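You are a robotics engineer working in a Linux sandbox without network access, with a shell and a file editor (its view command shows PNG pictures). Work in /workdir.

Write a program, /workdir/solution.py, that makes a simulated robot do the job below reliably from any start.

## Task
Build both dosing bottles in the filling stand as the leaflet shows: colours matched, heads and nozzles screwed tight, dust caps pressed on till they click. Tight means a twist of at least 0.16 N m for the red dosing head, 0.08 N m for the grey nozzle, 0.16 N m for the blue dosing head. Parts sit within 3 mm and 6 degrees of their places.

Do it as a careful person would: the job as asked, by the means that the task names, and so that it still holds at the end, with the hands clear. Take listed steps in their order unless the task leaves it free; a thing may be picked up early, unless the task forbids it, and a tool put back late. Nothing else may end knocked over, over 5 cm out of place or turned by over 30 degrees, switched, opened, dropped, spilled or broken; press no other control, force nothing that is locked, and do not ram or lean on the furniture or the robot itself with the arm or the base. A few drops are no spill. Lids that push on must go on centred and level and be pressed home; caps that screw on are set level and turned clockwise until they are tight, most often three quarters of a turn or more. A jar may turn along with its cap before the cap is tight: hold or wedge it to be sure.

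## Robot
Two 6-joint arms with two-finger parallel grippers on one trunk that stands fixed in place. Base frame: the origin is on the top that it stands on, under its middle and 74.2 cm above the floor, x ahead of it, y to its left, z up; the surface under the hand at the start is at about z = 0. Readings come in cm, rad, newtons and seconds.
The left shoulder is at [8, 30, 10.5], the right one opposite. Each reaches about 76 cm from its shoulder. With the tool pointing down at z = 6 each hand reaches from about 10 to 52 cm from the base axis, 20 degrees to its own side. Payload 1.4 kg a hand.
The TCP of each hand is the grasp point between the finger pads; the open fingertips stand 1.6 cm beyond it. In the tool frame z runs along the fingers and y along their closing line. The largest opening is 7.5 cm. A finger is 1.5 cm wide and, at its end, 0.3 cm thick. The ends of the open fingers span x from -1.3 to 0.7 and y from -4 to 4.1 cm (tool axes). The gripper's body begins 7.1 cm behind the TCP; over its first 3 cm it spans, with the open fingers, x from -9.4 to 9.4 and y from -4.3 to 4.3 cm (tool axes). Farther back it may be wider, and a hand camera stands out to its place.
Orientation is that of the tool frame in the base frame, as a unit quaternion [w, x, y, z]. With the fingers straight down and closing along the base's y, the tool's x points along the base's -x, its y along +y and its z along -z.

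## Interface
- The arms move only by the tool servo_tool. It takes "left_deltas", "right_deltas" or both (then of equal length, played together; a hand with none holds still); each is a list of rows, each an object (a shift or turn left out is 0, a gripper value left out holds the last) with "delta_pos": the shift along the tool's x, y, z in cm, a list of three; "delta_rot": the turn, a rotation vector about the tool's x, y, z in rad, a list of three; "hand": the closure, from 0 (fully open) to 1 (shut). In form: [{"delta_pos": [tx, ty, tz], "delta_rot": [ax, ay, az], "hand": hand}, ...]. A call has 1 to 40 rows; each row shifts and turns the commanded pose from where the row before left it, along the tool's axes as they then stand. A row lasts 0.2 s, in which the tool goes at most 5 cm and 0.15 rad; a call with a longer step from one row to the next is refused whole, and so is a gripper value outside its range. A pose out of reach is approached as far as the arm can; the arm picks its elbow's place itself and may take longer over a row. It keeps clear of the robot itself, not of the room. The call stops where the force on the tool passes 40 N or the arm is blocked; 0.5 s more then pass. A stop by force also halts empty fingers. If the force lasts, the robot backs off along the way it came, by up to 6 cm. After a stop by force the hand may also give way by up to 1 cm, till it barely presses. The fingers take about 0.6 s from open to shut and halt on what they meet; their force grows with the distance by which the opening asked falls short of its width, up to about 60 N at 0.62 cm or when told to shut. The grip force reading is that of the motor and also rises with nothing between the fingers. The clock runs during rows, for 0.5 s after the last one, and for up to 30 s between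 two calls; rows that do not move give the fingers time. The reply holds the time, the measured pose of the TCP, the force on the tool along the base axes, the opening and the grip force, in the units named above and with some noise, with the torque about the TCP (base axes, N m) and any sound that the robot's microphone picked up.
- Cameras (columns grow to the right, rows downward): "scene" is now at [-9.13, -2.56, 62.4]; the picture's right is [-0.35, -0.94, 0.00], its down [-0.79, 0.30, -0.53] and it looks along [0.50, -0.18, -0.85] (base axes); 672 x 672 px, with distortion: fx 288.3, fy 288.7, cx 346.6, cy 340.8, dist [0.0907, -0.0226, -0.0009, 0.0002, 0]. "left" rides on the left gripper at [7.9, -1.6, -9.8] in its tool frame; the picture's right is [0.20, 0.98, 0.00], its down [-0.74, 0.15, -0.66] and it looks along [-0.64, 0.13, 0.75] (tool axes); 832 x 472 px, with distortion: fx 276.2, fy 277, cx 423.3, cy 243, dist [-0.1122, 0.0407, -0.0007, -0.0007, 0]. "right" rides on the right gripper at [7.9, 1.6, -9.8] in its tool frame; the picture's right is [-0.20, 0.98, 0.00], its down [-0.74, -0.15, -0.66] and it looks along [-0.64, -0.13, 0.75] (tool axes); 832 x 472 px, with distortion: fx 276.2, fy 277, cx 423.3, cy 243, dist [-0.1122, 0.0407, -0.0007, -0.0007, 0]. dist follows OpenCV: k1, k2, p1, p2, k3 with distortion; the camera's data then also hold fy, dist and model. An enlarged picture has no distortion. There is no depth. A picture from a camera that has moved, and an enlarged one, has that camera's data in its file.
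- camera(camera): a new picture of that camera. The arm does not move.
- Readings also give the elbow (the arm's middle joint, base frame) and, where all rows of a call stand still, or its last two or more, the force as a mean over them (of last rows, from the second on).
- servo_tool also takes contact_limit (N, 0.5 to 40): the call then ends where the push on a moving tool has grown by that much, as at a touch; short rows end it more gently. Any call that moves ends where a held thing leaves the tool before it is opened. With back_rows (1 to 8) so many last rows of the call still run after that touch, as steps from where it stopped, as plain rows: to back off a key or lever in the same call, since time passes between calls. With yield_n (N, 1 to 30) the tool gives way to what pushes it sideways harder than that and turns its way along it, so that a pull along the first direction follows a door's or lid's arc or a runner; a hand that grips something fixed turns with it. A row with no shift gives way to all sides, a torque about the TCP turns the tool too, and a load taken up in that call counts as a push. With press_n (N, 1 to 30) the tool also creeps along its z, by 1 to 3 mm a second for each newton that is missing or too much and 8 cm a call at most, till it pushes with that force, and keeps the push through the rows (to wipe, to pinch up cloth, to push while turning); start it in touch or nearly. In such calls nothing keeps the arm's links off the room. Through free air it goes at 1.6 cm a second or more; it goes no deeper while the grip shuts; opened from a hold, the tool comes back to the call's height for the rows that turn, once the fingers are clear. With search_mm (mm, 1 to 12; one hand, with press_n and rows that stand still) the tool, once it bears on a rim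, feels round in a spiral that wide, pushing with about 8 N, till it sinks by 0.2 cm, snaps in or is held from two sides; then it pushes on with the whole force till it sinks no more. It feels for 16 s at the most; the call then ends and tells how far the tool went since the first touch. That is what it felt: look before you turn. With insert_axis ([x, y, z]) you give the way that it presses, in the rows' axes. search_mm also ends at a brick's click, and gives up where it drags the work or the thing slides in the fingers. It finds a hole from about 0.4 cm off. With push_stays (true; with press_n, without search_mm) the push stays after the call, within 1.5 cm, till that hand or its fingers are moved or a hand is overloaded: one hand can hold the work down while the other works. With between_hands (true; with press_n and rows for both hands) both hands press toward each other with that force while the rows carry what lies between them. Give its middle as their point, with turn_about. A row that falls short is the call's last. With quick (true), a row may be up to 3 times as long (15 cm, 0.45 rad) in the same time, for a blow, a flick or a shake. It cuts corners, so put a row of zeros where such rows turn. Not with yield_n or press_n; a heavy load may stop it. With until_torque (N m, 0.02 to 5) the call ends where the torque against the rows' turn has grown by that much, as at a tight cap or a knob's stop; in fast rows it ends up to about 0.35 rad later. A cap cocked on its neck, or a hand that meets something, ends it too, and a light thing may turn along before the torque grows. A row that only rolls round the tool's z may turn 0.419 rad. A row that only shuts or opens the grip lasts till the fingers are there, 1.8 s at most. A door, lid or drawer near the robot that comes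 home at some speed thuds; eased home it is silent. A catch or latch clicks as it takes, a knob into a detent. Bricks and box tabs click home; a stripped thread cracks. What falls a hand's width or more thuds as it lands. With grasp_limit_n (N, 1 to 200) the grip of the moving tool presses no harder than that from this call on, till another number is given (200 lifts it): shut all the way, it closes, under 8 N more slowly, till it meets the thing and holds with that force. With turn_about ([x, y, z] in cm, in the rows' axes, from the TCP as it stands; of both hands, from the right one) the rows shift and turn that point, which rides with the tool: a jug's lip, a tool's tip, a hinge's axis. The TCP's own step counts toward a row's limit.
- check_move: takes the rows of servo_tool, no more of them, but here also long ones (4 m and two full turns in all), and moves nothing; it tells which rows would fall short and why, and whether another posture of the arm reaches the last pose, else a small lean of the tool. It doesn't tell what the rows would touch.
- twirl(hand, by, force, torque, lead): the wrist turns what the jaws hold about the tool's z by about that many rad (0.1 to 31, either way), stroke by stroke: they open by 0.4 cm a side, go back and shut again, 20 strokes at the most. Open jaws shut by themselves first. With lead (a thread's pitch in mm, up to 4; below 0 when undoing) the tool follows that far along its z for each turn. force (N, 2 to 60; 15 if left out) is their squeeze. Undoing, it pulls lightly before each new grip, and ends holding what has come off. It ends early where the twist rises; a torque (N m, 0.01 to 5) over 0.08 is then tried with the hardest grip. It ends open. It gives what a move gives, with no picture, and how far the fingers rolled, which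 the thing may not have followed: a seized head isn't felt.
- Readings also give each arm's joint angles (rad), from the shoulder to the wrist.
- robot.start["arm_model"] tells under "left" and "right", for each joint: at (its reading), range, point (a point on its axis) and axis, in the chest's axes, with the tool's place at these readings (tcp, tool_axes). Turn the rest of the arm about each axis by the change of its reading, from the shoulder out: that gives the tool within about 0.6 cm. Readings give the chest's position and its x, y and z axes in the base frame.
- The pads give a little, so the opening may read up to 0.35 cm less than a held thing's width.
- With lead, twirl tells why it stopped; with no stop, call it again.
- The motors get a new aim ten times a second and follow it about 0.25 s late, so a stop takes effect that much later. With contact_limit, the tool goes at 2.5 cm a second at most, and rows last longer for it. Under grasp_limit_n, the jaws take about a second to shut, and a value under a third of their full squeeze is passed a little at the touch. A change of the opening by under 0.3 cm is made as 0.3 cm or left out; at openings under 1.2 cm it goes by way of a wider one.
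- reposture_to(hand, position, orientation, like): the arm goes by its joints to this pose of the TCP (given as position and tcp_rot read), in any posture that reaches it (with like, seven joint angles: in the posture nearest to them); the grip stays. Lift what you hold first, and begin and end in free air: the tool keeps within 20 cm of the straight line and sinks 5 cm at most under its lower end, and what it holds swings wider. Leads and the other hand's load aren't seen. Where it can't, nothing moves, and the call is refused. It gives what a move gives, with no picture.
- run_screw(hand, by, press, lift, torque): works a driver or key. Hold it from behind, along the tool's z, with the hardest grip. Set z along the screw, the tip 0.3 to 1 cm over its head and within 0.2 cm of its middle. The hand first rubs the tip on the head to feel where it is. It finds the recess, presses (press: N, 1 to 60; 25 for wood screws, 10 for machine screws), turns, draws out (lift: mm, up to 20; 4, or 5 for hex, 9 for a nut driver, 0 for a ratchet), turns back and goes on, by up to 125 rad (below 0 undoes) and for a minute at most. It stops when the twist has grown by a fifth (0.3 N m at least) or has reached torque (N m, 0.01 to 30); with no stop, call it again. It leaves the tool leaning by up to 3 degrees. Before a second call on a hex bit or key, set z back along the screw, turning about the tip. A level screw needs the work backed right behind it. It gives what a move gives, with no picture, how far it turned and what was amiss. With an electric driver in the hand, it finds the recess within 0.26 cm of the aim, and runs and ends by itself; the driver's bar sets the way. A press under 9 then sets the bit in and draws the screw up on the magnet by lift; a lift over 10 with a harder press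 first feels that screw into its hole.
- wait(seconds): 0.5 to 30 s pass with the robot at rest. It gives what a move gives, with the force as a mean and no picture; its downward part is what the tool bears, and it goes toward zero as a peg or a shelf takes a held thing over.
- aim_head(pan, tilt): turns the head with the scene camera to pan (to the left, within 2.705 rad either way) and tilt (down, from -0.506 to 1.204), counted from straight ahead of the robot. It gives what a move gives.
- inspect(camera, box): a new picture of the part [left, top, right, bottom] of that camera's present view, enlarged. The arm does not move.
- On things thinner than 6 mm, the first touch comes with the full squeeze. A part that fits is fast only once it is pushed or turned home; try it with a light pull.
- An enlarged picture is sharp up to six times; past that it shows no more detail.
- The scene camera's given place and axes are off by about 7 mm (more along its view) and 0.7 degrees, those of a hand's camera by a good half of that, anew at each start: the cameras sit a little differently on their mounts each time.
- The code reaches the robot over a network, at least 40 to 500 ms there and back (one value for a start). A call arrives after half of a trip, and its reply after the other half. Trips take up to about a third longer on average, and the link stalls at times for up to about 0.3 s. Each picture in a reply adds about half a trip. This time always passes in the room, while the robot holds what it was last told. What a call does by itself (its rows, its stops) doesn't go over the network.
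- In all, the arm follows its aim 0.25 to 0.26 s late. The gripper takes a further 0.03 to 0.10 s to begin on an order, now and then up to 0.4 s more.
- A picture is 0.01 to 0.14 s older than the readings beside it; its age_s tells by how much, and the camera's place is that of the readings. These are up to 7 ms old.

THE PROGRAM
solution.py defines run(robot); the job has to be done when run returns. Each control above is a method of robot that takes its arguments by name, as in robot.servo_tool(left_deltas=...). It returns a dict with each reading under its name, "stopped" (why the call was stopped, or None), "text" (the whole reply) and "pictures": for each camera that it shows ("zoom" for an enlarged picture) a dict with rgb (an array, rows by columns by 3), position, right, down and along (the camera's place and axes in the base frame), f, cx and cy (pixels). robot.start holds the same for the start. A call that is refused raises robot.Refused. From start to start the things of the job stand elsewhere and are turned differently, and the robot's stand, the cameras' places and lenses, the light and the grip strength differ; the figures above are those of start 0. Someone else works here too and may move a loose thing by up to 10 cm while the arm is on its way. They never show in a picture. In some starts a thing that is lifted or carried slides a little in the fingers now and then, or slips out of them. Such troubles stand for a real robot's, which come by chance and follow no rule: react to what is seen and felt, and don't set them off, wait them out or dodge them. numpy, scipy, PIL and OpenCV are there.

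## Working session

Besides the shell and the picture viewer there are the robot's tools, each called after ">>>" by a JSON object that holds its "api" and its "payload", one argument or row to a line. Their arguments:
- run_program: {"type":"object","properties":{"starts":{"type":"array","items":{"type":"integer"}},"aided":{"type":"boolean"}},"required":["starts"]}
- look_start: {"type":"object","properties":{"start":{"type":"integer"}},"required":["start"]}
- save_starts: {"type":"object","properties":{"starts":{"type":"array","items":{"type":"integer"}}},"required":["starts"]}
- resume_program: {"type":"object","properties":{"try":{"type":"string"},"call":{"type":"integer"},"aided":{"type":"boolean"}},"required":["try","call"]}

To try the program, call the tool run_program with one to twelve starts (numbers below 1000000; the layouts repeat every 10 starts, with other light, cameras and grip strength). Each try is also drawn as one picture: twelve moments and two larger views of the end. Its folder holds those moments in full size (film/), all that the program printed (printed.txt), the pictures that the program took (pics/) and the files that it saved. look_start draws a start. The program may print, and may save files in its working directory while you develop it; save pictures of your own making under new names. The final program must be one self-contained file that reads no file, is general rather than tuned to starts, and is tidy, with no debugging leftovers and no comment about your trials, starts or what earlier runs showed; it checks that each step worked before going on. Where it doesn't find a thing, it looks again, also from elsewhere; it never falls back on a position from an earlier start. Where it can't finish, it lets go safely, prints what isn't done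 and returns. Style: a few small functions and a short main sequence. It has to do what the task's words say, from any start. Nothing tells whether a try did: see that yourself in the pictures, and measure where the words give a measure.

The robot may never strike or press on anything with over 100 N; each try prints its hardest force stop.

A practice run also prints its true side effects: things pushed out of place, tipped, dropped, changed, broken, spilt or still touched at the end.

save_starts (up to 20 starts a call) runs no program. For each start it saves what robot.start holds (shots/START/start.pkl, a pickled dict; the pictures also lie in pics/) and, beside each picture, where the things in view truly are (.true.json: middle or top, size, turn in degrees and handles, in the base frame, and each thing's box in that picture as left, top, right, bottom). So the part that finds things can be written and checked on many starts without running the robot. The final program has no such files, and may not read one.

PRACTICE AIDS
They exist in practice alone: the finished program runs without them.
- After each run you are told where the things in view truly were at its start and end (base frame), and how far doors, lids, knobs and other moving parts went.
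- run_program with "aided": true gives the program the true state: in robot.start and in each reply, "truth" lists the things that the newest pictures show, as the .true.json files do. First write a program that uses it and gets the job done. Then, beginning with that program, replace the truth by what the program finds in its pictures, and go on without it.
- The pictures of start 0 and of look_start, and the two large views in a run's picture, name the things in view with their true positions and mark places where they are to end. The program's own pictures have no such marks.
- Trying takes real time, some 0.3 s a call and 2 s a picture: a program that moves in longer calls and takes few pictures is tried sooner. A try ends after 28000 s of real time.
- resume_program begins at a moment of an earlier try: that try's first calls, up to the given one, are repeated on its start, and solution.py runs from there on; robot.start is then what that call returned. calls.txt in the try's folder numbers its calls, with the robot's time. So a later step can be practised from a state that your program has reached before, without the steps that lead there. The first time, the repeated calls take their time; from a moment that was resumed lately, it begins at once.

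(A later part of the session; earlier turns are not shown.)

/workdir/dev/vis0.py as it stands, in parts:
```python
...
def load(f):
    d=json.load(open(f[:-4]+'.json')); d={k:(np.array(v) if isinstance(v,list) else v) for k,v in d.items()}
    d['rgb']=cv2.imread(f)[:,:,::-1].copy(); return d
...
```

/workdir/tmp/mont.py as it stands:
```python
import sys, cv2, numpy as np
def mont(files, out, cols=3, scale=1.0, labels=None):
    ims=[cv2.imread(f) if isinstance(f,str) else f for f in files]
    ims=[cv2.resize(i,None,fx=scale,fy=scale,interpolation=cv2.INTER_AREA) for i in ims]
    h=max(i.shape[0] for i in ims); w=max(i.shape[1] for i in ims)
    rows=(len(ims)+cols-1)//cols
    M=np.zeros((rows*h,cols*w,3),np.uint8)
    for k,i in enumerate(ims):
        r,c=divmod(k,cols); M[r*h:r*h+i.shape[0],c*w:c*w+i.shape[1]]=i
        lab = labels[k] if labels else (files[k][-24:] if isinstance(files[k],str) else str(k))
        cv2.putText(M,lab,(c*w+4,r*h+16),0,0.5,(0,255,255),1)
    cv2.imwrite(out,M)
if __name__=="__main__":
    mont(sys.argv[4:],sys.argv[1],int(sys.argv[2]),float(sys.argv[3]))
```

View /workdir/tmp/a.png

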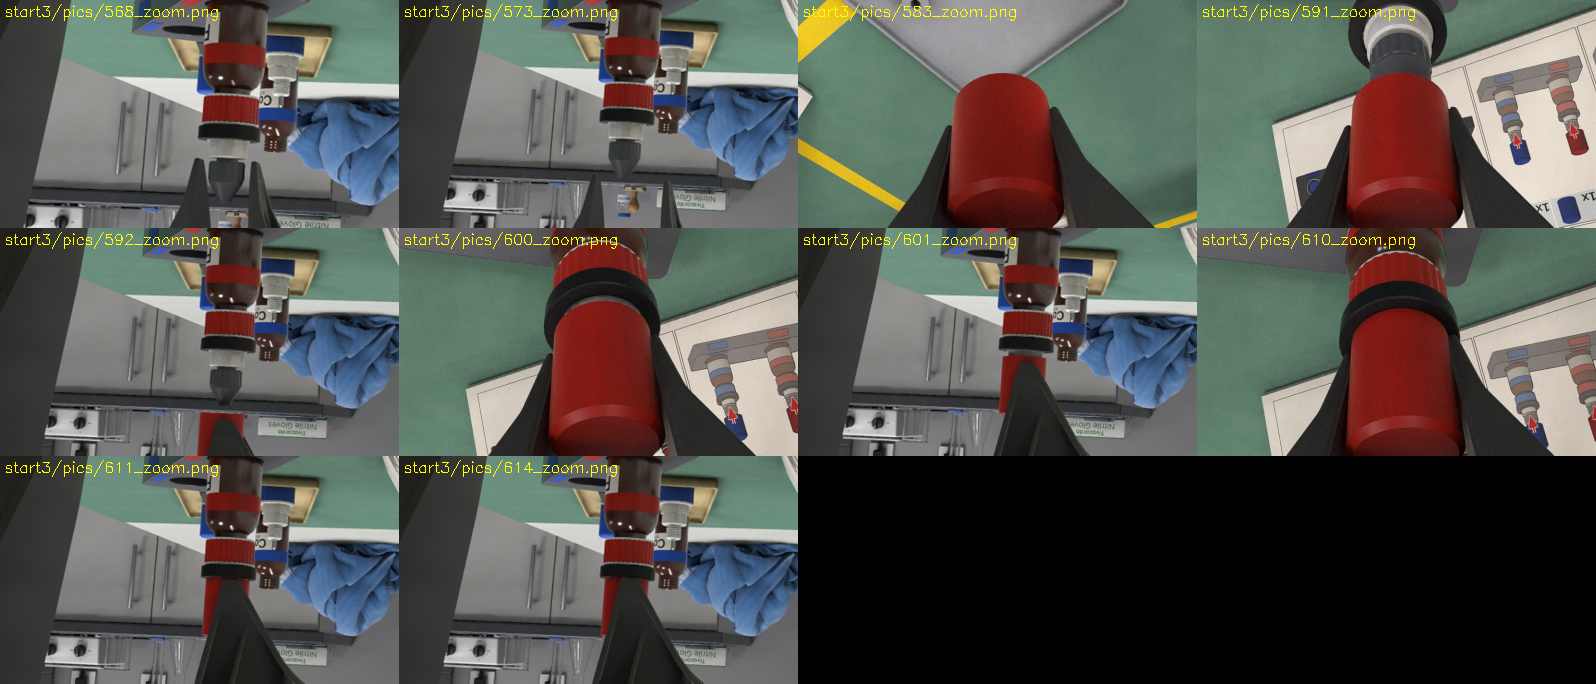

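```bash
cd /workdir
cat dev/vis0.py; cat dev/prof0.py; cat tmp/em.py | head -80; cat tmp/fing.py
```

```text
import json,glob
def load(f):
    d=json.load(open(f[:-4]+'.json')); d={k:(np.array(v) if isinstance(v,list) else v) for k,v in d.items()}
    d['rgb']=cv2.imread(f)[:,:,::-1].copy(); return d
def camR(pic):
    U,_,V=np.linalg.svd(np.c_[pic['right'],pic['down'],pic['along']]); return U@V
def proj(pic,X):
    x,y=X[...,0]/X[...,2],X[...,1]/X[...,2]
    if 'dist' in pic:
        k1,k2,p1,p2,k3=pic['dist']; r2=x*x+y*y; g=1+k1*r2+k2*r2**2+k3*r2**3
        x,y=x*g+2*p1*x*y+p2*(r2+2*x*x),y*g+p1*(r2+2*y*y)+2*p2*x*y
    return np.stack([pic['cx']+pic['f']*x,pic['cy']+pic.get('fy',pic['f'])*y],-1)
RES=50
def raster(profs):
    m=np.zeros((25*RES,3*RES),np.uint8)
    for p in profs: cv2.fillPoly(m,[np.round((np.array(p)[:,:2]+[0,1])*RES).astype(np.int32)],1)
    return cv2.erode(m,np.ones((3,3),np.uint8))>0
def edges(prof,solid,C,gap=0.12):
    """visible edge samples of a lathe shape seen from C (shape frame): points, tangents, (i,j,t,phi)"""
    prof=np.array(prof,float); rc,pc=np.hypot(C[0],C[1]),np.arctan2(C[1],C[0]); out=[]
    for i,(r,z,e) in enumerate(prof):
        if e and r>0:
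            n=int(2*np.pi*r/gap)+8; ph=pc+np.arange(n)*2*np.pi/n
            out.append(np.c_[np.full(n,i),np.full(n,i),np.zeros(n),ph])
        j=(i+1)%len(prof); dr,dz=prof[j,:2]-prof[i,:2]
        if dz>1e-6 and r>0:
            c=(r+dr/dz*(C[2]-z))/rc
            if abs(c)<1:
                n=int(np.hypot(dr,dz)/gap); t=(np.arange(n)+.5)/max(n,1)
                for s in (1,-1): out.append(np.c_[np.full(n,i),np.full(n,j),t,np.full(n,pc+s*np.arccos(c))])
    S=np.vstack(out); P,T=samples(prof,S)
    D=C-P; D/=np.linalg.norm(D,axis=1)[:,None]
    Q=P[:,None]+D[:,None]*np.r_[np.arange(.03,1,.04),np.arange(1,8,.1)][None,:,None]
    ri=np.clip(np.round(np.hypot(Q[...,0],Q[...,1])*RES).astype(int),0,solid.shape[1]-1); zi=np.clip(np.round((Q[...,2]+1)*RES).astype(int),0,solid.shape[0]-1)
    ok=~solid[zi,ri].any(1)
    return P[ok],T[ok],S[ok]
def samples(prof,S):
    i,j,t,ph=S[:,0].astype(int),S[:,1].astype(int),S[:,2],S[:,3]; a,b=prof[i,:2],prof[j,:2]; rz=a+(b-a)*t[:,None]; c,s=np.cos(ph),np.sin(ph); d=b-a
    P=np.c_[rz[:,0]*c,rz[:,0]*s,rz[:,1]]
    T=np.where((i==j)[:,None],np.c_[-s,c,0*c],np.c_[d[:,0]*c,d[:,0]*s,d[:,1]])
    return P,T/np.linalg.norm(T,axis=1)[:,None]
def prep(pic,s=1.0):
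    pic['img']=cv2.GaussianBlur(np.log(pic['rgb'].astype(np.float32)+25),(0,0),s); return pic
def normals(pic,X,T):
    uv=proj(pic,X); t=proj(pic,X+.01*T)-uv; t/=np.linalg.norm(t,axis=1)[:,None]+1e-12
    return uv,np.c_[-t[:,1],t[:,0]]
def profiles(pic,uv,n,w):
    k=np.arange(-w-2,w+3,dtype=np.float32); t=np.c_[n[:,1],-n[:,0]]; acc=0
    for a in (-2,0,2):
        Q=(uv[:,None]+a*t[:,None]+k[None,:,None]*n[:,None]).astype(np.float32)
        acc=acc+cv2.remap(pic['img'],Q[...,0],Q[...,1],cv2.INTER_LINEAR,borderMode=cv2.BORDER_REPLICATE)
    return np.linalg.norm(acc[:,2:]-acc[:,:-2],axis=2)/6
def match(pic,uv,n,w,g0=0.008):
    g=profiles(pic,uv,n,w); k=np.arange(-w,w+1); m=g[:,1:-1]
    s=np.where((m>=g[:,:-2])&(m>=g[:,2:]),m/(m+.04),0)*np.exp(-.5*(k/(.6*w))**2)
    b=s.argmax(1); i=np.arange(len(b)); l,c,r=g[i,b],g[i,b+1],g[i,b+2]
    d=k[b]+np.clip(.5*(l-r)/(l-2*c+r-1e-9),-.5,.5); H,W=pic['img'].shape[:2]
    wt=np.where(s[i,b]>0,np.clip((c-g0)/(c+.02),0,1),0)*(uv[:,0]>3)*(uv[:,1]>3)*(uv[:,0]<W-4)*(uv[:,1]<H-4)
    return uv+d[:,None]*n,wt
def draw(pic,uv,img=None,col=(0,255,255),k=1):
    if img is None: img=cv2.resize(np.ascontiguousarray(pic['rgb'][:,:,::-1]),None,fx=k,fy=k,interpolation=cv2.INTER_CUBIC)
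    H,W=img.shape[:2]
    for u,v in (uv+.5)*k-.5:
        if 0<=u<W-1 and 0<=v<H-1: img[int(round(v)),int(round(u))]=col
    return img
def tensor(pic,s):
    key=('J',s)
    if key not in pic:
        im=cv2.GaussianBlur(pic['img'],(0,0),s); gx=cv2.Sobel(im,-1,1,0)/8; gy=cv2.Sobel(im,-1,0,1)/8
        a,b,c=(gx*gx).sum(2),(gx*gy).sum(2),(gy*gy).sum(2); m=np.sqrt(a+c); k=1/((m+1e-6)*(m+.04/s))
        pic[key]=np.dstack([(a-c)*k,2*b*k])
    return pic[key]
def shift_search(pic,uv,n,reach,s=1.5,step=1):
    J=tensor(pic,s); H,W=J.shape[:2]; g=np.arange(-reach,reach+1,step); J=np.pad(J,((1,1),(1,1),(0,0)))
    U=np.clip(np.round(uv[:,0,None]+g).astype(int)+1,0,W+1); V=np.clip(np.round(uv[:,1,None]+g).astype(int)+1,0,H+1)
    o=np.c_[n[:,0]**2-n[:,1]**2,2*n[:,0]*n[:,1]].astype(np.float32)
    S=np.einsum('nvuk,nk->vu',J[V[:,:,None],U[:,None,:]],o)/len(uv); v,u=np.unravel_index(S.argmax(),S.shape)
    return np.array([g[u],g[v]]),S.max()
PROF=dict(
bottle=[(0,0,0),(1.85,0,0),(2,.15,1),(2,4.6,1),(2,5.7,1),(2,6.3,0),(1.8,7.0,0),(1.15,7.7,0),(1.15,9.2,1),(.9,9.2,1),(.9,7,0),(0,7,0)],
guide=[(.27,0,0),(.85,0,1),(.85,.9,0),(1.2,.9,1),(1.2,1.2,1),(.6,1.2,1),(.6,2.2,1),(.27,2.2,1)],
pin=[(0,0,0),(.22,.2,0),(.22,2.7,0),(.5,2.7,1),(.5,3.6,1),(.22,3.6,0),(.22,5,0),(0,5.2,0)],
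head=[(1.3,0,0),(1.8,0,1),(1.8,2,1),(1.4,2,1),(1.4,3,1),(1.2,3,0),(1.2,4.1,1),(.7,4.1,0),(.7,5.4,1),(.32,5.4,1),(.32,2,0),(1.3,2,0)],
collar=[(1.4,0,1),(1.9,0,1),(1.9,.85,1),(1.4,.85,1)],
nozzle=[(.8,0,0),(1.15,0,1),(1.15,1.2,1),(.4,2.6,1),(.14,2.6,1),(.14,1.2,0),(.8,1.2,0)],
cap=[(1.4,0,0),(1.6,0,1),(1.6,4,1),(1.4,4.2,1),(0,4.2,0),(0,4,0),(1.4,4,0)])
exec(open('dev/ba.py').read())
G,objs,cams=pickle.load(open('tmp/ba4.pkl','rb')); res=pickle.load(open('tmp/ba3.pkl','rb'))
CT,RT=CAMT['right']
def jac(q):
    p,R=fk(q,-30); J=[]
    for e in np.eye(6):
        p1,R1=fk(q+1e-5*e,-30); J.append(np.r_[p1-p,rvec(R1@R.T)]/1e-5)
    return np.array(J).T
def skew(v): return np.array([[0,-v[2],v[1]],[v[2],0,-v[0]],[-v[1],v[0],0]])
for run in ('006_start3','006_start13'):
    log=pickle.load(open(f'runs/{run}/e3.pkl','rb')); fs=sorted(glob.glob(f'runs/{run}/pics/*_right.png'))[1:]; D=[]
    for f,l in zip(fs,log):
        if f not in cams or res[f][1]<.42: continue
        R,C=cams[f]; R0=camR(l['pic']); C0=l['pic']['position']; Rt=R0@RT.T; p=C0-Rt@CT; q=ik(p,Rt,-30)
        e=np.r_[(C-R@RT.T@CT)-p,rvec(R@R0.T)]; cov=res[f][2]; A=np.eye(6); A[:3,3:]=-skew(p-C); cov=A@cov@A.T*4+np.diag([.02]*3+[.0008]*3)**2
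        D.append((q,e,cov,jac(q),Rt,p,q-l['qc']))
    def feats(d,terms):
        q,e,cov,J,Rt,p,lag=d; F=[]
        if 'off' in terms: F.append(J)
        if 'tool' in terms: F.append(np.block([[Rt,0*Rt],[0*Rt,Rt]]))
        if 'base' in terms: F.append(np.block([[np.eye(3),-skew(p-[6,-30,0])],[np.zeros((3,3)),np.eye(3)]]))
        if 'gain' in terms: F.append(J*(q-[0,0,1.8,1.3,0,0]))
        if 'back' in terms: F.append(J*np.clip((lag-[0,0,.007,-.003,0,0])/[.006,.01,.015,.01,.008,.008],-1,1))
        if 'grav' in terms: F.append(J[:,1:5]*(J[2,1:5]-np.cross(J[3:,1:5].T,Rt@[4,0,12])[:,2])/20)
        if 'cyc' in terms: F+= [J[:,[0,5]]*np.sin(q[[0,5]]),J[:,[0,5]]*np.cos(q[[0,5]])]
        return np.hstack(F)
    for terms in (['off'],['off','tool'],['off','tool','base'],['off','tool','base','back'],['off','tool','gain'],['off','tool','back','gain'],['off','tool','base','back','grav'],['off','tool','base','back','gain'],['off','tool','base','back','gain','grav'],['off','tool','base','back','gain','grav','cyc']):
        Ls=[np.linalg.cholesky(np.linalg.inv(d[2])).T for d in D]; w=np.ones(len(D))
        for it in range(5):
            A=np.vstack([k*L@feats(d,terms) for k,L,d in zip(w,Ls,D)]); b=np.concatenate([k*L@d[1] for k,L,d in zip(w,Ls,D)])
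            sig=np.concatenate([dict(off=[.05]*6,tool=[.5]*3+[.05]*3,base=[.5]*3+[.02]*3,gain=[.03]*6,back=[.01]*6,grav=[.03]*4,cyc=[.02]*4)[t] for t in ('off','tool','base','gain','back','grav','cyc') if t in terms])
            x=np.linalg.solve(A.T@A+np.diag(4/sig**2),A.T@b); r=np.array([d[1]-feats(d,terms)@x for d in D]); m=np.array([np.linalg.norm(L@k) for L,k in zip(Ls,r)]); w=1/np.sqrt(1+(m/np.median(m)/2)**2)
        print(run,len(D),terms,'chi %.1f'%np.median(m),'pos',np.median(np.abs(r[:,:3]),0)*1.5,'deg',np.degrees(np.median(np.abs(r[:,3:]),0))*1.5)
        if terms in (['off','tool','base','back'],['off','tool','base','back','gain','grav']): print(x)
exec(open('dev/ba.py').read())
from scipy.optimize import least_squares
V0=np.array([(.55,.2,1.5),(.67,.67,-1.45),(.85,2.2,-5.3),(.45,0,1.56),(-.62,0,1.55),(-1.89,0,.107),(-3.3,0,-1.4)])
SEG=[(0,1,.08,.85),(1,2,.12,.6),(3,4,.15,.85),(4,5,.1,.9),(5,6,.1,.9)]
def pts(V,w):
    P=[];T=[]
    for s in (1,-1):
        U=(V+[0,w/2,0])*[1,s,1]
        for i,j,a,b in SEG: P.append(U[i]+(U[j]-U[i])*np.linspace(a,b,14)[:,None]); T.append(np.tile(unit(U[j]-U[i]),(14,1)))
    return np.vstack(P),np.vstack(T)
def fit(pic,side,V,w=7.5,ws=(6,4,3,2,2),useR=True):
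    CT,RT=CAMT[side]; P,T=pts(V,w); cam=(RT,CT); uv,n=normals(pic,(P-CT)@RT,T@RT); zf=pic['f']/276
    sh,sc=shift_search(pic,uv,n,int(16*zf),1.5); cam,_,_=camfit(pic,cam,[(P,uv+sh,n,np.ones(len(P)))],3,(10,3000))
    for k in ws:
        R,C=cam; uv,n=normals(pic,(P-C)@R,T@R); tgt,wt=match(pic,uv,n,int(k*zf**.6)); cam,q,_=camfit(pic,cam,[(P,tgt,n,wt)],k/4,(1,150 if useR else 3000),(RT,CT))
    return cam,q,tgt,n,wt
D=[]
for f,side,w in (('007','right',7.51),('014','right',5.0)):
    D.append((prep(load(f'runs/005_start1/pics/{f}_zoom.png')),side,w))
V=V0.copy(); free_=np.ones(V.shape,bool); free_[3:,1]=False; free_[4]=False; free_[0,2]=False; free_[3,2]=False;free_[2,2]=False
for it in range(4):
    F=[fit(p,s,V,w) for p,s,w in D]
    def res(x):
        U=V0.copy(); U[free_]+=x[:free_.sum()]; r=[x[:free_.sum()]*6]
        for (p,s,w),(cam,q,tgt,n,wt) in zip(D,F):
            y=x[free_.sum():][6*(s=='left'):][:6]; CT,RT=CAMT[s]; r+=[wt*((proj(p,(pts(U,w)[0]-CT-y[:3])@(rot(y[3:])@RT))-tgt)*n).sum(1),y[3:]*100]
        return np.concatenate(r)
    r=least_squares(res,np.zeros(free_.sum()+12),loss='soft_l1',f_scale=.5); V=V0.copy(); V[free_]+=r.x[:free_.sum()]; print(np.median(np.abs(r.fun)),r.x[-12:],[f[1] for f in F])
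print(V.round(3).tolist())
O={'left':[],'right':[]}
for s in range(20):
    st=pickle.load(open(f'shots/{s}/start.pkl','rb'))
    for side in O:
        (R,C),q,*_=fit(prep(st['pictures'][side],.7),side,V); CT,RT=CAMT[side]; tcp=RT@R.T@(-C)+CT; O[side].append(np.r_[tcp,np.degrees(rvec(R@RT.T)),q])
        if s in (3,13): print(s,side,O[side][-1])
for side in O: print(side,np.mean(O[side],0),np.std(O[side],0),np.min(O[side],0)[-1])
ims=[]
for p,s,w in D:
    (R,C),*_=fit(p,s,V,w); ims.append(draw(p,np.vstack([proj(p,(pts(V,w)[0]-C)@R)+d for d in ((0,0),(1,0),(0,1),(1,1))])-.5)[60:400,100:832])
mont(ims,'tmp/a.png',2,1)
```

```bash
cd /workdir; cat dev/ba.py; python3 - <<'EOF'
import pickle
st=pickle.load(open('shots/3/start.pkl','rb'))
for k,v in st.items():
    if k=='pictures':
        for c,p in v.items(): print(c,{a:(b.shape if hasattr(b,'shape') and b.size>9 else b) for a,b in p.items()})
    elif k!='text': print(k,str(v)[:1500])
EOF
python3 tmp/mont.py tmp/a.png 5 0.5 $(for i in 0 1 2 3 4 5 6 7 8 9; do ls shots/$i/pics/*scene.png; done)
```

```text
exec(open('dev/lib0.py').read()+open('dev/vis0.py').read())
import sys; sys.path.insert(0,'tmp'); from mont import mont
import scipy.sparse as sp, scipy.sparse.linalg as spl
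CAMT={'right':(np.array([7.87,1.64,-9.77]),rot([-.515,-.632,1.69])),'left':(np.array([7.87,-1.62,-9.88]),rot([-.6,-.488,1.304]))}
FING=[[(.55,0,1.6),(.55,.22,1.6),(-.62,0,1.6),(-.62,.22,1.6),(.67,0,-1.45),(.67,.67,-1.45),(-3.2,0,-1.45),(-3.2,.5,-1.45)],
      [(.67,0,-1.45),(.67,.67,-1.45),(-3.2,0,-1.45),(-3.2,.5,-1.45),(.85,0,-5.3),(.85,2.3,-5.3),(-6,0,-5.3),(-6,1,-5.3)]]
def fmask(pic,side,w,off=(0,.4,0),grow=.3):
    CT,RT=CAMT[side]; m=np.zeros(pic['rgb'].shape[:2],np.uint8)
    for s in (1,-1):
        for h in FING:
            P=(np.array(h)+[0,w/2,0])*[1,s,1]+off; cv2.fillConvexPoly(m,cv2.convexHull(proj(pic,(P-CT)@RT).astype(np.int32)),1)
    if 'dist' in pic: m[330:]=1
    k=int(grow*pic['f']/13)*2+1; pic['mask']=cv2.dilate(m,np.ones((k,k),np.uint8))>0
def free(pic,uv):
    H,W=pic['rgb'].shape[:2]; ok=(uv[:,0]>4)&(uv[:,1]>4)&(uv[:,0]<W-5)&(uv[:,1]<H-5)
    if 'mask' in pic: ok&=~pic['mask'][np.clip(uv[:,1],0,H-1).astype(int),np.clip(uv[:,0],0,W-1).astype(int)]
    return ok
def stand_pts(g):
    L,Wd,px,pr,fz,ml,m0,m1,z0,z1=g; P=[];T=[];K=[]
    def seg(a,b,n,k=0):
        a,b=np.array(a),np.array(b); P.append(a+(b-a)*np.linspace(.08,.92,n)[:,None]); T.append(np.tile(unit(b-a),(n,1))); K.append(np.full(n,k))
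    for s in (1,-1):
        seg((-L,s*Wd,2.8),(L,s*Wd,2.8),80); seg((s*L,-Wd,2.8),(s*L,Wd,2.8),30)
        a=np.arange(80)*2*np.pi/80; c=np.c_[np.cos(a),np.sin(a),0*a]; t=np.c_[-np.sin(a),np.cos(a),0*a]
        for z,k in ((2.8,0),(fz,2)): P.append(c*pr+[s*px,0,z]); T.append(t); K.append(np.full(80,k))
        for y,z,k in ((m0,2.8,0),(m1,2.8,0),(-Wd,z0,1),(-Wd,z1,1)): seg((s*px-ml,y,z),(s*px+ml,y,z),24,k)
        for x in (s*px-ml,s*px+ml): seg((x,m0,2.8),(x,m1,2.8),8); seg((x,-Wd,z0),(x,-Wd,z1),8,1)
    return np.vstack(P),np.vstack(T),np.concatenate(K)
class Obj:
    def __init__(s,kind,x,y,z=.4,yaw=0,sig=.03): s.kind=kind; s.x=np.array([x,y,z,yaw],float); s.x0=s.x.copy(); s.sig=sig
def feats(o,G,SOL,C,gap):
    Ry=rot([0,0,o.x[3]]); Cl=(C-o.x[:3])@Ry
    if o.kind=='stand':
        P,T,K=stand_pts(G['stand']); Q=P+(Cl-P)*((2.8-P[:,2])/(Cl[2]-P[:,2]))[:,None]
        ok=(K==0)|((K==1)&(Cl[1]<-7))|((K==2)&(np.hypot(Q[:,0]-np.sign(P[:,0])*G['stand'][2],Q[:,1])<G['stand'][3]-.15))
        return P[ok]@Ry.T+o.x[:3],T[ok]@Ry.T,np.flatnonzero(ok)
    P,T,S=edges(G[o.kind],SOL[o.kind],Cl,gap); return P+o.x[:3],T,S
def view(pic,cam,o,G,SOL,gap=.12):
    R,C=cam; X=(o.x[:3]+[0,0,2]-C)@R
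    if X[2]<6 or np.hypot(X[0],X[1])/X[2]>1.5: return None
    P,T,S=feats(o,G,SOL,C,gap); X=(P-C)@R; ok=(X[:,2]>3)&(np.hypot(X[:,0],X[:,1])<1.6*X[:,2]); 
    if ok.sum()<20: return None
    uv,n=normals(pic,X[ok],T[ok]@R); fr=free(pic,uv); 
    if fr.sum()<(.5 if o.kind!='stand' else .15)*len(P): return None
    return P[ok][fr],S[ok][fr],uv[fr],n[fr]
def dproj(pic,X,n):
    return np.stack([((proj(pic,X+1e-3*e)-proj(pic,X))*n).sum(1)/1e-3 for e in np.eye(3)],1)
def camfit(pic,cam,L,sc,prior=(1,10),cam0=None):
    P,tgt,n,wt=[np.concatenate(a) for a in zip(*L)]; R,C=cam; R0,C0=cam0 or cam
    for it in range(6):
        X=(P-C)@R; r=((proj(pic,X)-tgt)*n).sum(1); a=dproj(pic,X,n)@R.T; J=np.c_[-a,np.cross(a,P-C)]; w=wt**2/(1+(r/sc)**2)
        pr=np.repeat(prior,3)**2.; d=-np.linalg.solve(J.T@(J*w[:,None])+np.diag(pr),J.T@(w*r)+pr*np.r_[C-C0,rvec(R@R0.T)]); C=C+d[:3]; R=rot(d[3:])@R
    return (R,C),(wt*(np.abs(r)<1)).sum()/len(r),np.linalg.inv(J.T@(J*w[:,None])+np.diag(pr))
def register(pic,cam,objs,G,SOL,reaches=(34,10)):
    cam0=cam
    for reach in reaches:
        L=[]
        for o in objs:
            v=view(pic,cam,o,G,SOL)
            if v is None or o.kind=='pin': continue
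            P,S,uv,n=v; k=max(1,len(uv)//200); sh,sc=shift_search(pic,uv[::k],n[::k],reach,2 if reach>20 else 1); L.append((P[::k],uv[::k]+sh,n[::k],np.full(len(uv[::k]),sc*2)))
        if not L: return cam,0,None
        cam,_,_=camfit(pic,cam,L,3,(10,150),cam0)
    for w in (7,5,4,3,2,2):
        L=[]
        for o in objs:
            v=view(pic,cam,o,G,SOL)
            if v is None or o.kind=='pin': continue
            P,S,uv,n=v; tgt,wt=match(pic,uv,n,w); L.append((P,tgt,n,wt))
        if not L: return cam,0,None
        cam,q,cov=camfit(pic,cam,L,w/4,(1,10),cam0)
    return cam,q,cov
def bundle(views,cams,objs,G,G0,w,sc,fixed={},gs=.15):
    SOL={k:raster([G[k]]) for k in G if k!='stand'}; off={}; N=6*len(cams)+4*len(objs)
    for k in G: off[k]=N; N+=len(G[k])*(1 if k=='stand' else 2)
    H=np.zeros((N,N)); b=np.zeros(N); tot=[]
    for pic,ci,ois in views:
        R,C=cams[ci]; zf=pic['f']/276
        for oi in ois:
            o=objs[oi]; v=view(pic,cams[ci],o,G,SOL,.06 if zf>2 else .15)
            if v is None: continue
            P,S,uv,n=v; ww=int(round(w*(zf**.6))); tgt,wt=match(pic,uv,n,ww); r=((uv-tgt)*n).sum(1); X=(P-C)@R; a=dproj(pic,X,n)@R.T
            Jo=np.c_[a,np.cross(P-o.x[:3],a)[:,2]*(o.kind=='stand')]
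            if o.kind=='stand':
                g=np.array(G['stand']); Ry=rot([0,0,o.x[3]]); p0=stand_pts(g)[0][S]; Jg=np.stack([(((stand_pts(g+e)[0][S]-p0)@Ry.T)*a).sum(1) for e in np.eye(len(g))],1)
            else:
                Jg=np.zeros((len(P),2*len(G[o.kind]))); i,j,t,ph=S[:,0].astype(int),S[:,1].astype(int),S[:,2],S[:,3]; ar=a[:,0]*np.cos(ph)+a[:,1]*np.sin(ph); k=np.arange(len(P))
                for idx,f in ((i,1-t),(j,t)): np.add.at(Jg,(k,2*idx),f*ar); np.add.at(Jg,(k,2*idx+1),f*a[:,2])
            J=np.c_[-a,np.cross(a,P-C),Jo,Jg]; idx=np.r_[6*ci+np.arange(6),6*len(cams)+4*oi+np.arange(4),off[o.kind]+np.arange(Jg.shape[1])]
            W=wt**2/(1+(r/(sc*zf**.5))**2); H[np.ix_(idx,idx)]+=J.T@(J*W[:,None]); b[idx]+=J.T@(W*r); tot.append(np.abs(r[wt>.2]))
    def prior(i,sig,e): H[i,i]+=10/sig**2; b[i]+=10*e/sig**2
    for i in range(len(cams)):
        for k in range(6): prior(6*i+k,3 if k<3 else .3,0)
    for i,o in enumerate(objs):
        for k,sg in enumerate((o.sig,o.sig,.02 if o.sig<.1 else o.sig,.005)): prior(6*len(cams)+4*i+k,sg,o.x[k]-o.x0[k])
    for k in G:
        g,g0=(np.array(G[k]),np.array(G0[k])) if k=='stand' else (np.array(G[k])[:,:2].ravel(),np.array(G0[k])[:,:2].ravel())
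        for i in range(len(g)): prior(off[k]+i,.001 if (k!='stand' and g0[i]==0) or i in fixed.get(k,()) else gs,g[i]-g0[i])
        if k!='stand':
            m=len(g)//2
            for i in range(m):
                for c in (0,1):
                    u,v=2*i+c,2*((i+1)%m)+c
                    if g0[u]==g0[v]:
                        K=1e7; e=g[u]-g[v]; u+=off[k]; v+=off[k]; H[u,u]+=K;H[v,v]+=K;H[u,v]-=K;H[v,u]-=K; b[u]+=K*e; b[v]-=K*e
    d=-np.linalg.solve(H,b)
    for i,(R,C) in enumerate(cams): cams[i]=(rot(d[6*i+3:6*i+6])@R,C+d[6*i:6*i+3])
    for i,o in enumerate(objs): o.x+=d[6*len(cams)+4*i:][:4]
    for k in G:
        if k=='stand': G[k]=np.array(G[k])+d[off[k]:][:len(G[k])]
        else: G[k]=np.array(G[k],float); G[k][:,:2]+=d[off[k]:][:2*len(G[k])].reshape(-1,2); G[k][np.array(G0[k])[:,0]==0,0]=0
    return np.median(np.concatenate(tot))
def layout3():
    return [Obj('stand',21.6,-38.4,0,np.radians(-122)),Obj('head',22.8,-20.6),Obj('nozzle',16.2,-21.2),Obj('guide',15.6,-15.2),Obj('cap',15,-9.3),Obj('collar',14.5,-3.3),Obj('bottle',21,-2.6),
    Obj('head',23,-57.4),Obj('nozzle',16.5,-55.9),Obj('guide',15.2,-61.8),Obj('cap',13.9,-67.7),Obj('collar',12.6,-73.5),Obj('bottle',19,-75)]
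def guess(pic,side,dp,dr):
    CT,RT=CAMT[side]; Rt=camR(pic)@RT.T; p=pic['position']-Rt@CT; p=p+Rt@dp; Rt=Rt@rot(np.radians(dr)); return Rt@RT,p+Rt@CT
stopped None
t 0.0
left_position [39.71, 29.31, 11.6]
left_tcp_rot [-0.004, -0.004, 1.0, -0.007]
left_force [0.6, 0.4, -0.3]
left_moment [-0.01, 0.04, 0.02]
left_opening 7.49
left_finger_force 0.2
left_joint angles [0.012, 0.435, 0.0, 1.33, 1.386, 1.557, 0.019]
left_elbow [19.09, 29.79, 34.39]
right_position [30.6, -29.37, 12.4]
right_tcp_rot [-0.006, 0.002, 1.0, 0.007]
right_force [0.2, -0.2, -0.3]
right_moment [-0.03, 0.0, 0.0]
right_opening 7.49
right_finger_force 0.1
right_joint angles [0.012, 0.079, 0.0, 1.749, 1.325, 1.557, 0.016]
right_elbow [10.1, -29.9, 36.81]
chest position [0.01, -0.01, 10.5]
chest axes [[1.0, 0.0, 0.0], [0.0, 1.0, 0.0], [0.0, 0.0, 1.0]]
head pan, tilt [-0.602, 0.93]
scene {'position': array([-9.52, -4.46, 63.02]), 'right': array([-0.5663, -0.8242,  0.    ]), 'down': array([-0.6611,  0.4543, -0.5971]), 'along': array([ 0.4921, -0.3381, -0.8022]), 'f': 317.4, 'cx': 346.6, 'cy': 340.8, 'fy': 317.9, 'dist': array([ 0.0907, -0.0226, -0.0009,  0.0002,  0.    ]), 'model': 'radial', 'age_s': 0.031, 'rgb': (672, 672, 3)}
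right {'position': array([ 22.85, -27.84,  22.28]), 'right': array([0.2067, 0.9784, 0.0115]), 'down': array([ 0.7458, -0.1652,  0.6455]), 'along': array([ 0.6334, -0.1247, -0.7637]), 'f': 276.2, 'cx': 423.3, 'cy': 243.0, 'fy': 277.0, 'dist': array([-0.1122,  0.0407, -0.0007, -0.0007,  0.    ]), 'model': 'radial', 'age_s': 0.024, 'rgb': (472, 832, 3)}
left {'position': array([31.9 , 27.76, 21.57]), 'right': array([-0.2106,  0.9775, -0.0124]), 'down': array([0.7429, 0.1683, 0.6479]), 'along': array([ 0.6354,  0.1272, -0.7616]), 'f': 276.2, 'cx': 423.3, 'cy': 243.0, 'fy': 277.0, 'dist': array([-0.1122,  0.0407, -0.0007, -0.0007,  0.    ]), 'model': 'radial', 'age_s': 0.043, 'rgb': (472, 832, 3)}
arm_model {'left': {'at': [0.01134, 0.43529, 0.0, 1.33029, 1.38509, 1.55666, 0.01885], 'range': [[-2.58309, 3.01942], [-1.53589, 2.05949], [0.0, 0.0], [0.03491, 3.05433], [-1.53589, 1.53589], [0.03491, 3.10669], [-2.05949, 2.05949]], 'point': [[6.0, 30.0, -4.09], [8.0, 29.97, 0.0], [8.0, 29.97, 0.0], [19.13, 29.85, 23.94], [44.33, 29.56, 25.09], [48.21, 29.52, 17.65], [44.23, 29.52, 14.16]], 'axis': [[0.0, 0.0, -1.0], [0.0114, 0.9999, 0.0], [0.0, 0.0, 0.0], [0.0114, 0.9999, 0.0], [0.0114, 0.9999, 0.0], [0.9999, -0.0114, -0.009], [0.0092, 0.0141, 0.9999]], 'slides': [False, False, False, False, False, False, False], 'tcp': [39.71, 29.3, 1.1], 'tool_axes': [[-0.9999, -0.0074, 0.0093], [-0.0076, 0.9999, -0.014], [-0.0092, -0.0141, -0.9999]]}, 'right': {'at': [0.01257, 0.07924, 0.0, 1.74969, 1.32505, 1.55596, 0.01658], 'range': [[-2.58309, 3.01942], [-1.53589, 2.05949], [0.0, 0.0], [0.03491, 3.05433], [-1.53589, 1.53589], [0.03491, 3.10669], [-2.05949, 2.05949]], 'point': [[6.0, -30.0, -4.09], [8.0, -29.97, 0.0], [8.0, -29.97, 0.0], [10.09, -29.95, 26.32], [35.31, -29.63, 25.87], [39.17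, -29.58, 18.42], [35.17, -29.58, 14.94]], 'axis': [[0.0, 0.0, 1.0], [-0.0125, 0.9999, 0.0], [0.0, 0.0, 0.0], [-0.0125, 0.9999, 0.0], [-0.0125, 0.9999, 0.0], [-0.9998, -0.0125, 0.0124], [-0.0126, 0.0147, -0.9998]], 'slides': [False, False, False, False, False, False, False], 'tcp': [30.61, -29.37, 1.9], 'tool_axes': [[-0.9999, 0.004, 0.0126], [0.0042, 0.9999, 0.0146], [-0.0126, 0.0147, -0.9998]]}}
```

View /workdir/tmp/a.png

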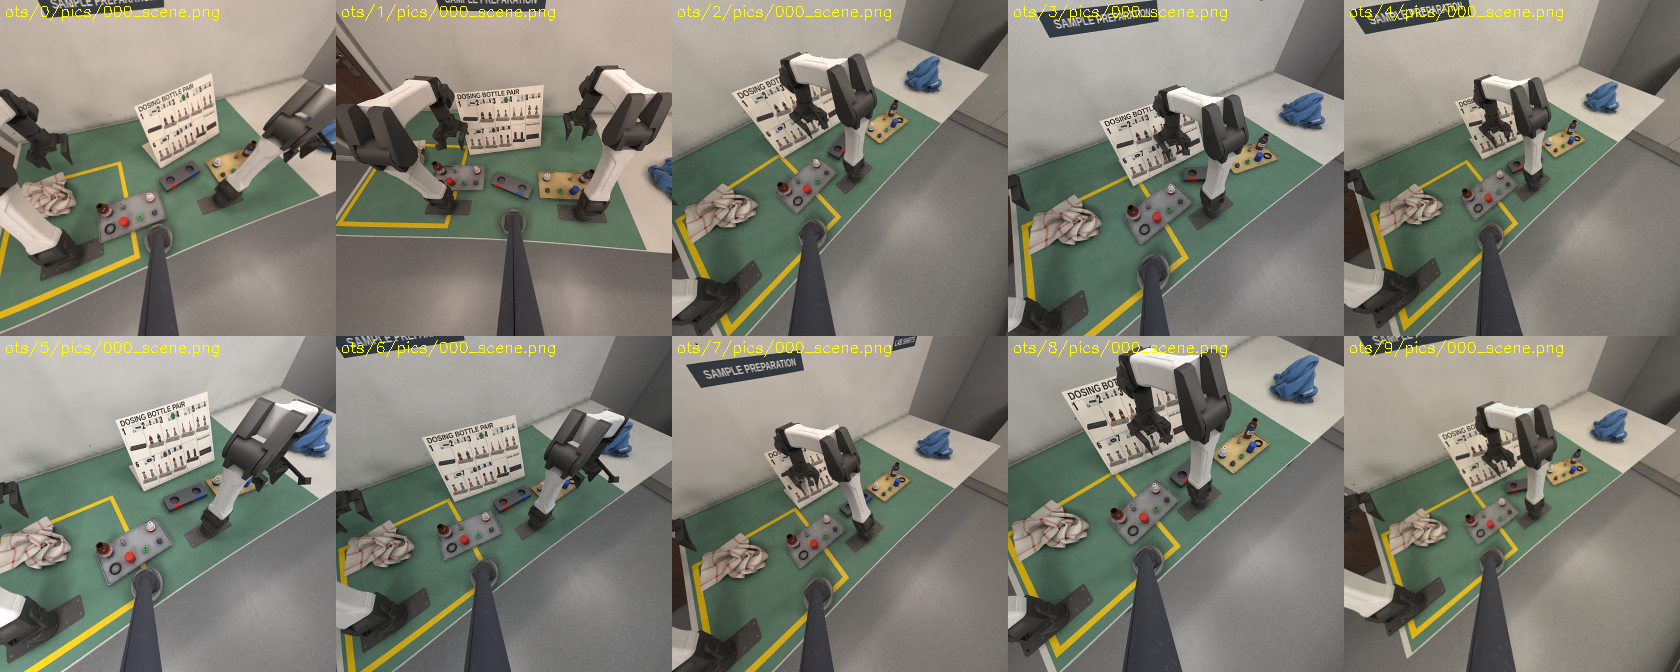

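```bash
cd /workdir; ls runs/004_start3/pics | grep png | tr '\n' ' '; echo; ls runs/016_start3/pics | grep png | tr '\n' ' '; python3 tmp/mont.py tmp/a.png 4 0.48 $(ls runs/004_start3/pics/*zoom.png | head -16); python3 tmp/mont.py tmp/b.png 4 0.48 $(ls runs/016_start3/pics/*zoom.png | head -16)
```

```text
000_left.png 000_right.png 000_scene.png 006_right.png 007_zoom.png 011_right.png 012_zoom.png 017_right.png 018_zoom.png 023_right.png 024_zoom.png 029_right.png 030_zoom.png 035_right.png 036_zoom.png 041_right.png 042_zoom.png 047_right.png 048_zoom.png 053_right.png 054_zoom.png 059_right.png 060_zoom.png 065_right.png 066_zoom.png 071_right.png 072_zoom.png 077_right.png 078_zoom.png 083_right.png 084_zoom.png 089_right.png 090_zoom.png 095_right.png 096_zoom.png 
000_left.png 000_right.png 000_scene.png 002_left.png 017_zoom.png 034_zoom.png 037_zoom.png 041_zoom.png 042_zoom.png 052_zoom.png 060_zoom.png 064_zoom.png 065_zoom.png 069_zoom.png 070_zoom.png 086_zoom.png 092_zoom.png 096_zoom.png 097_zoom.png 100_zoom.png 101_zoom.png 
```

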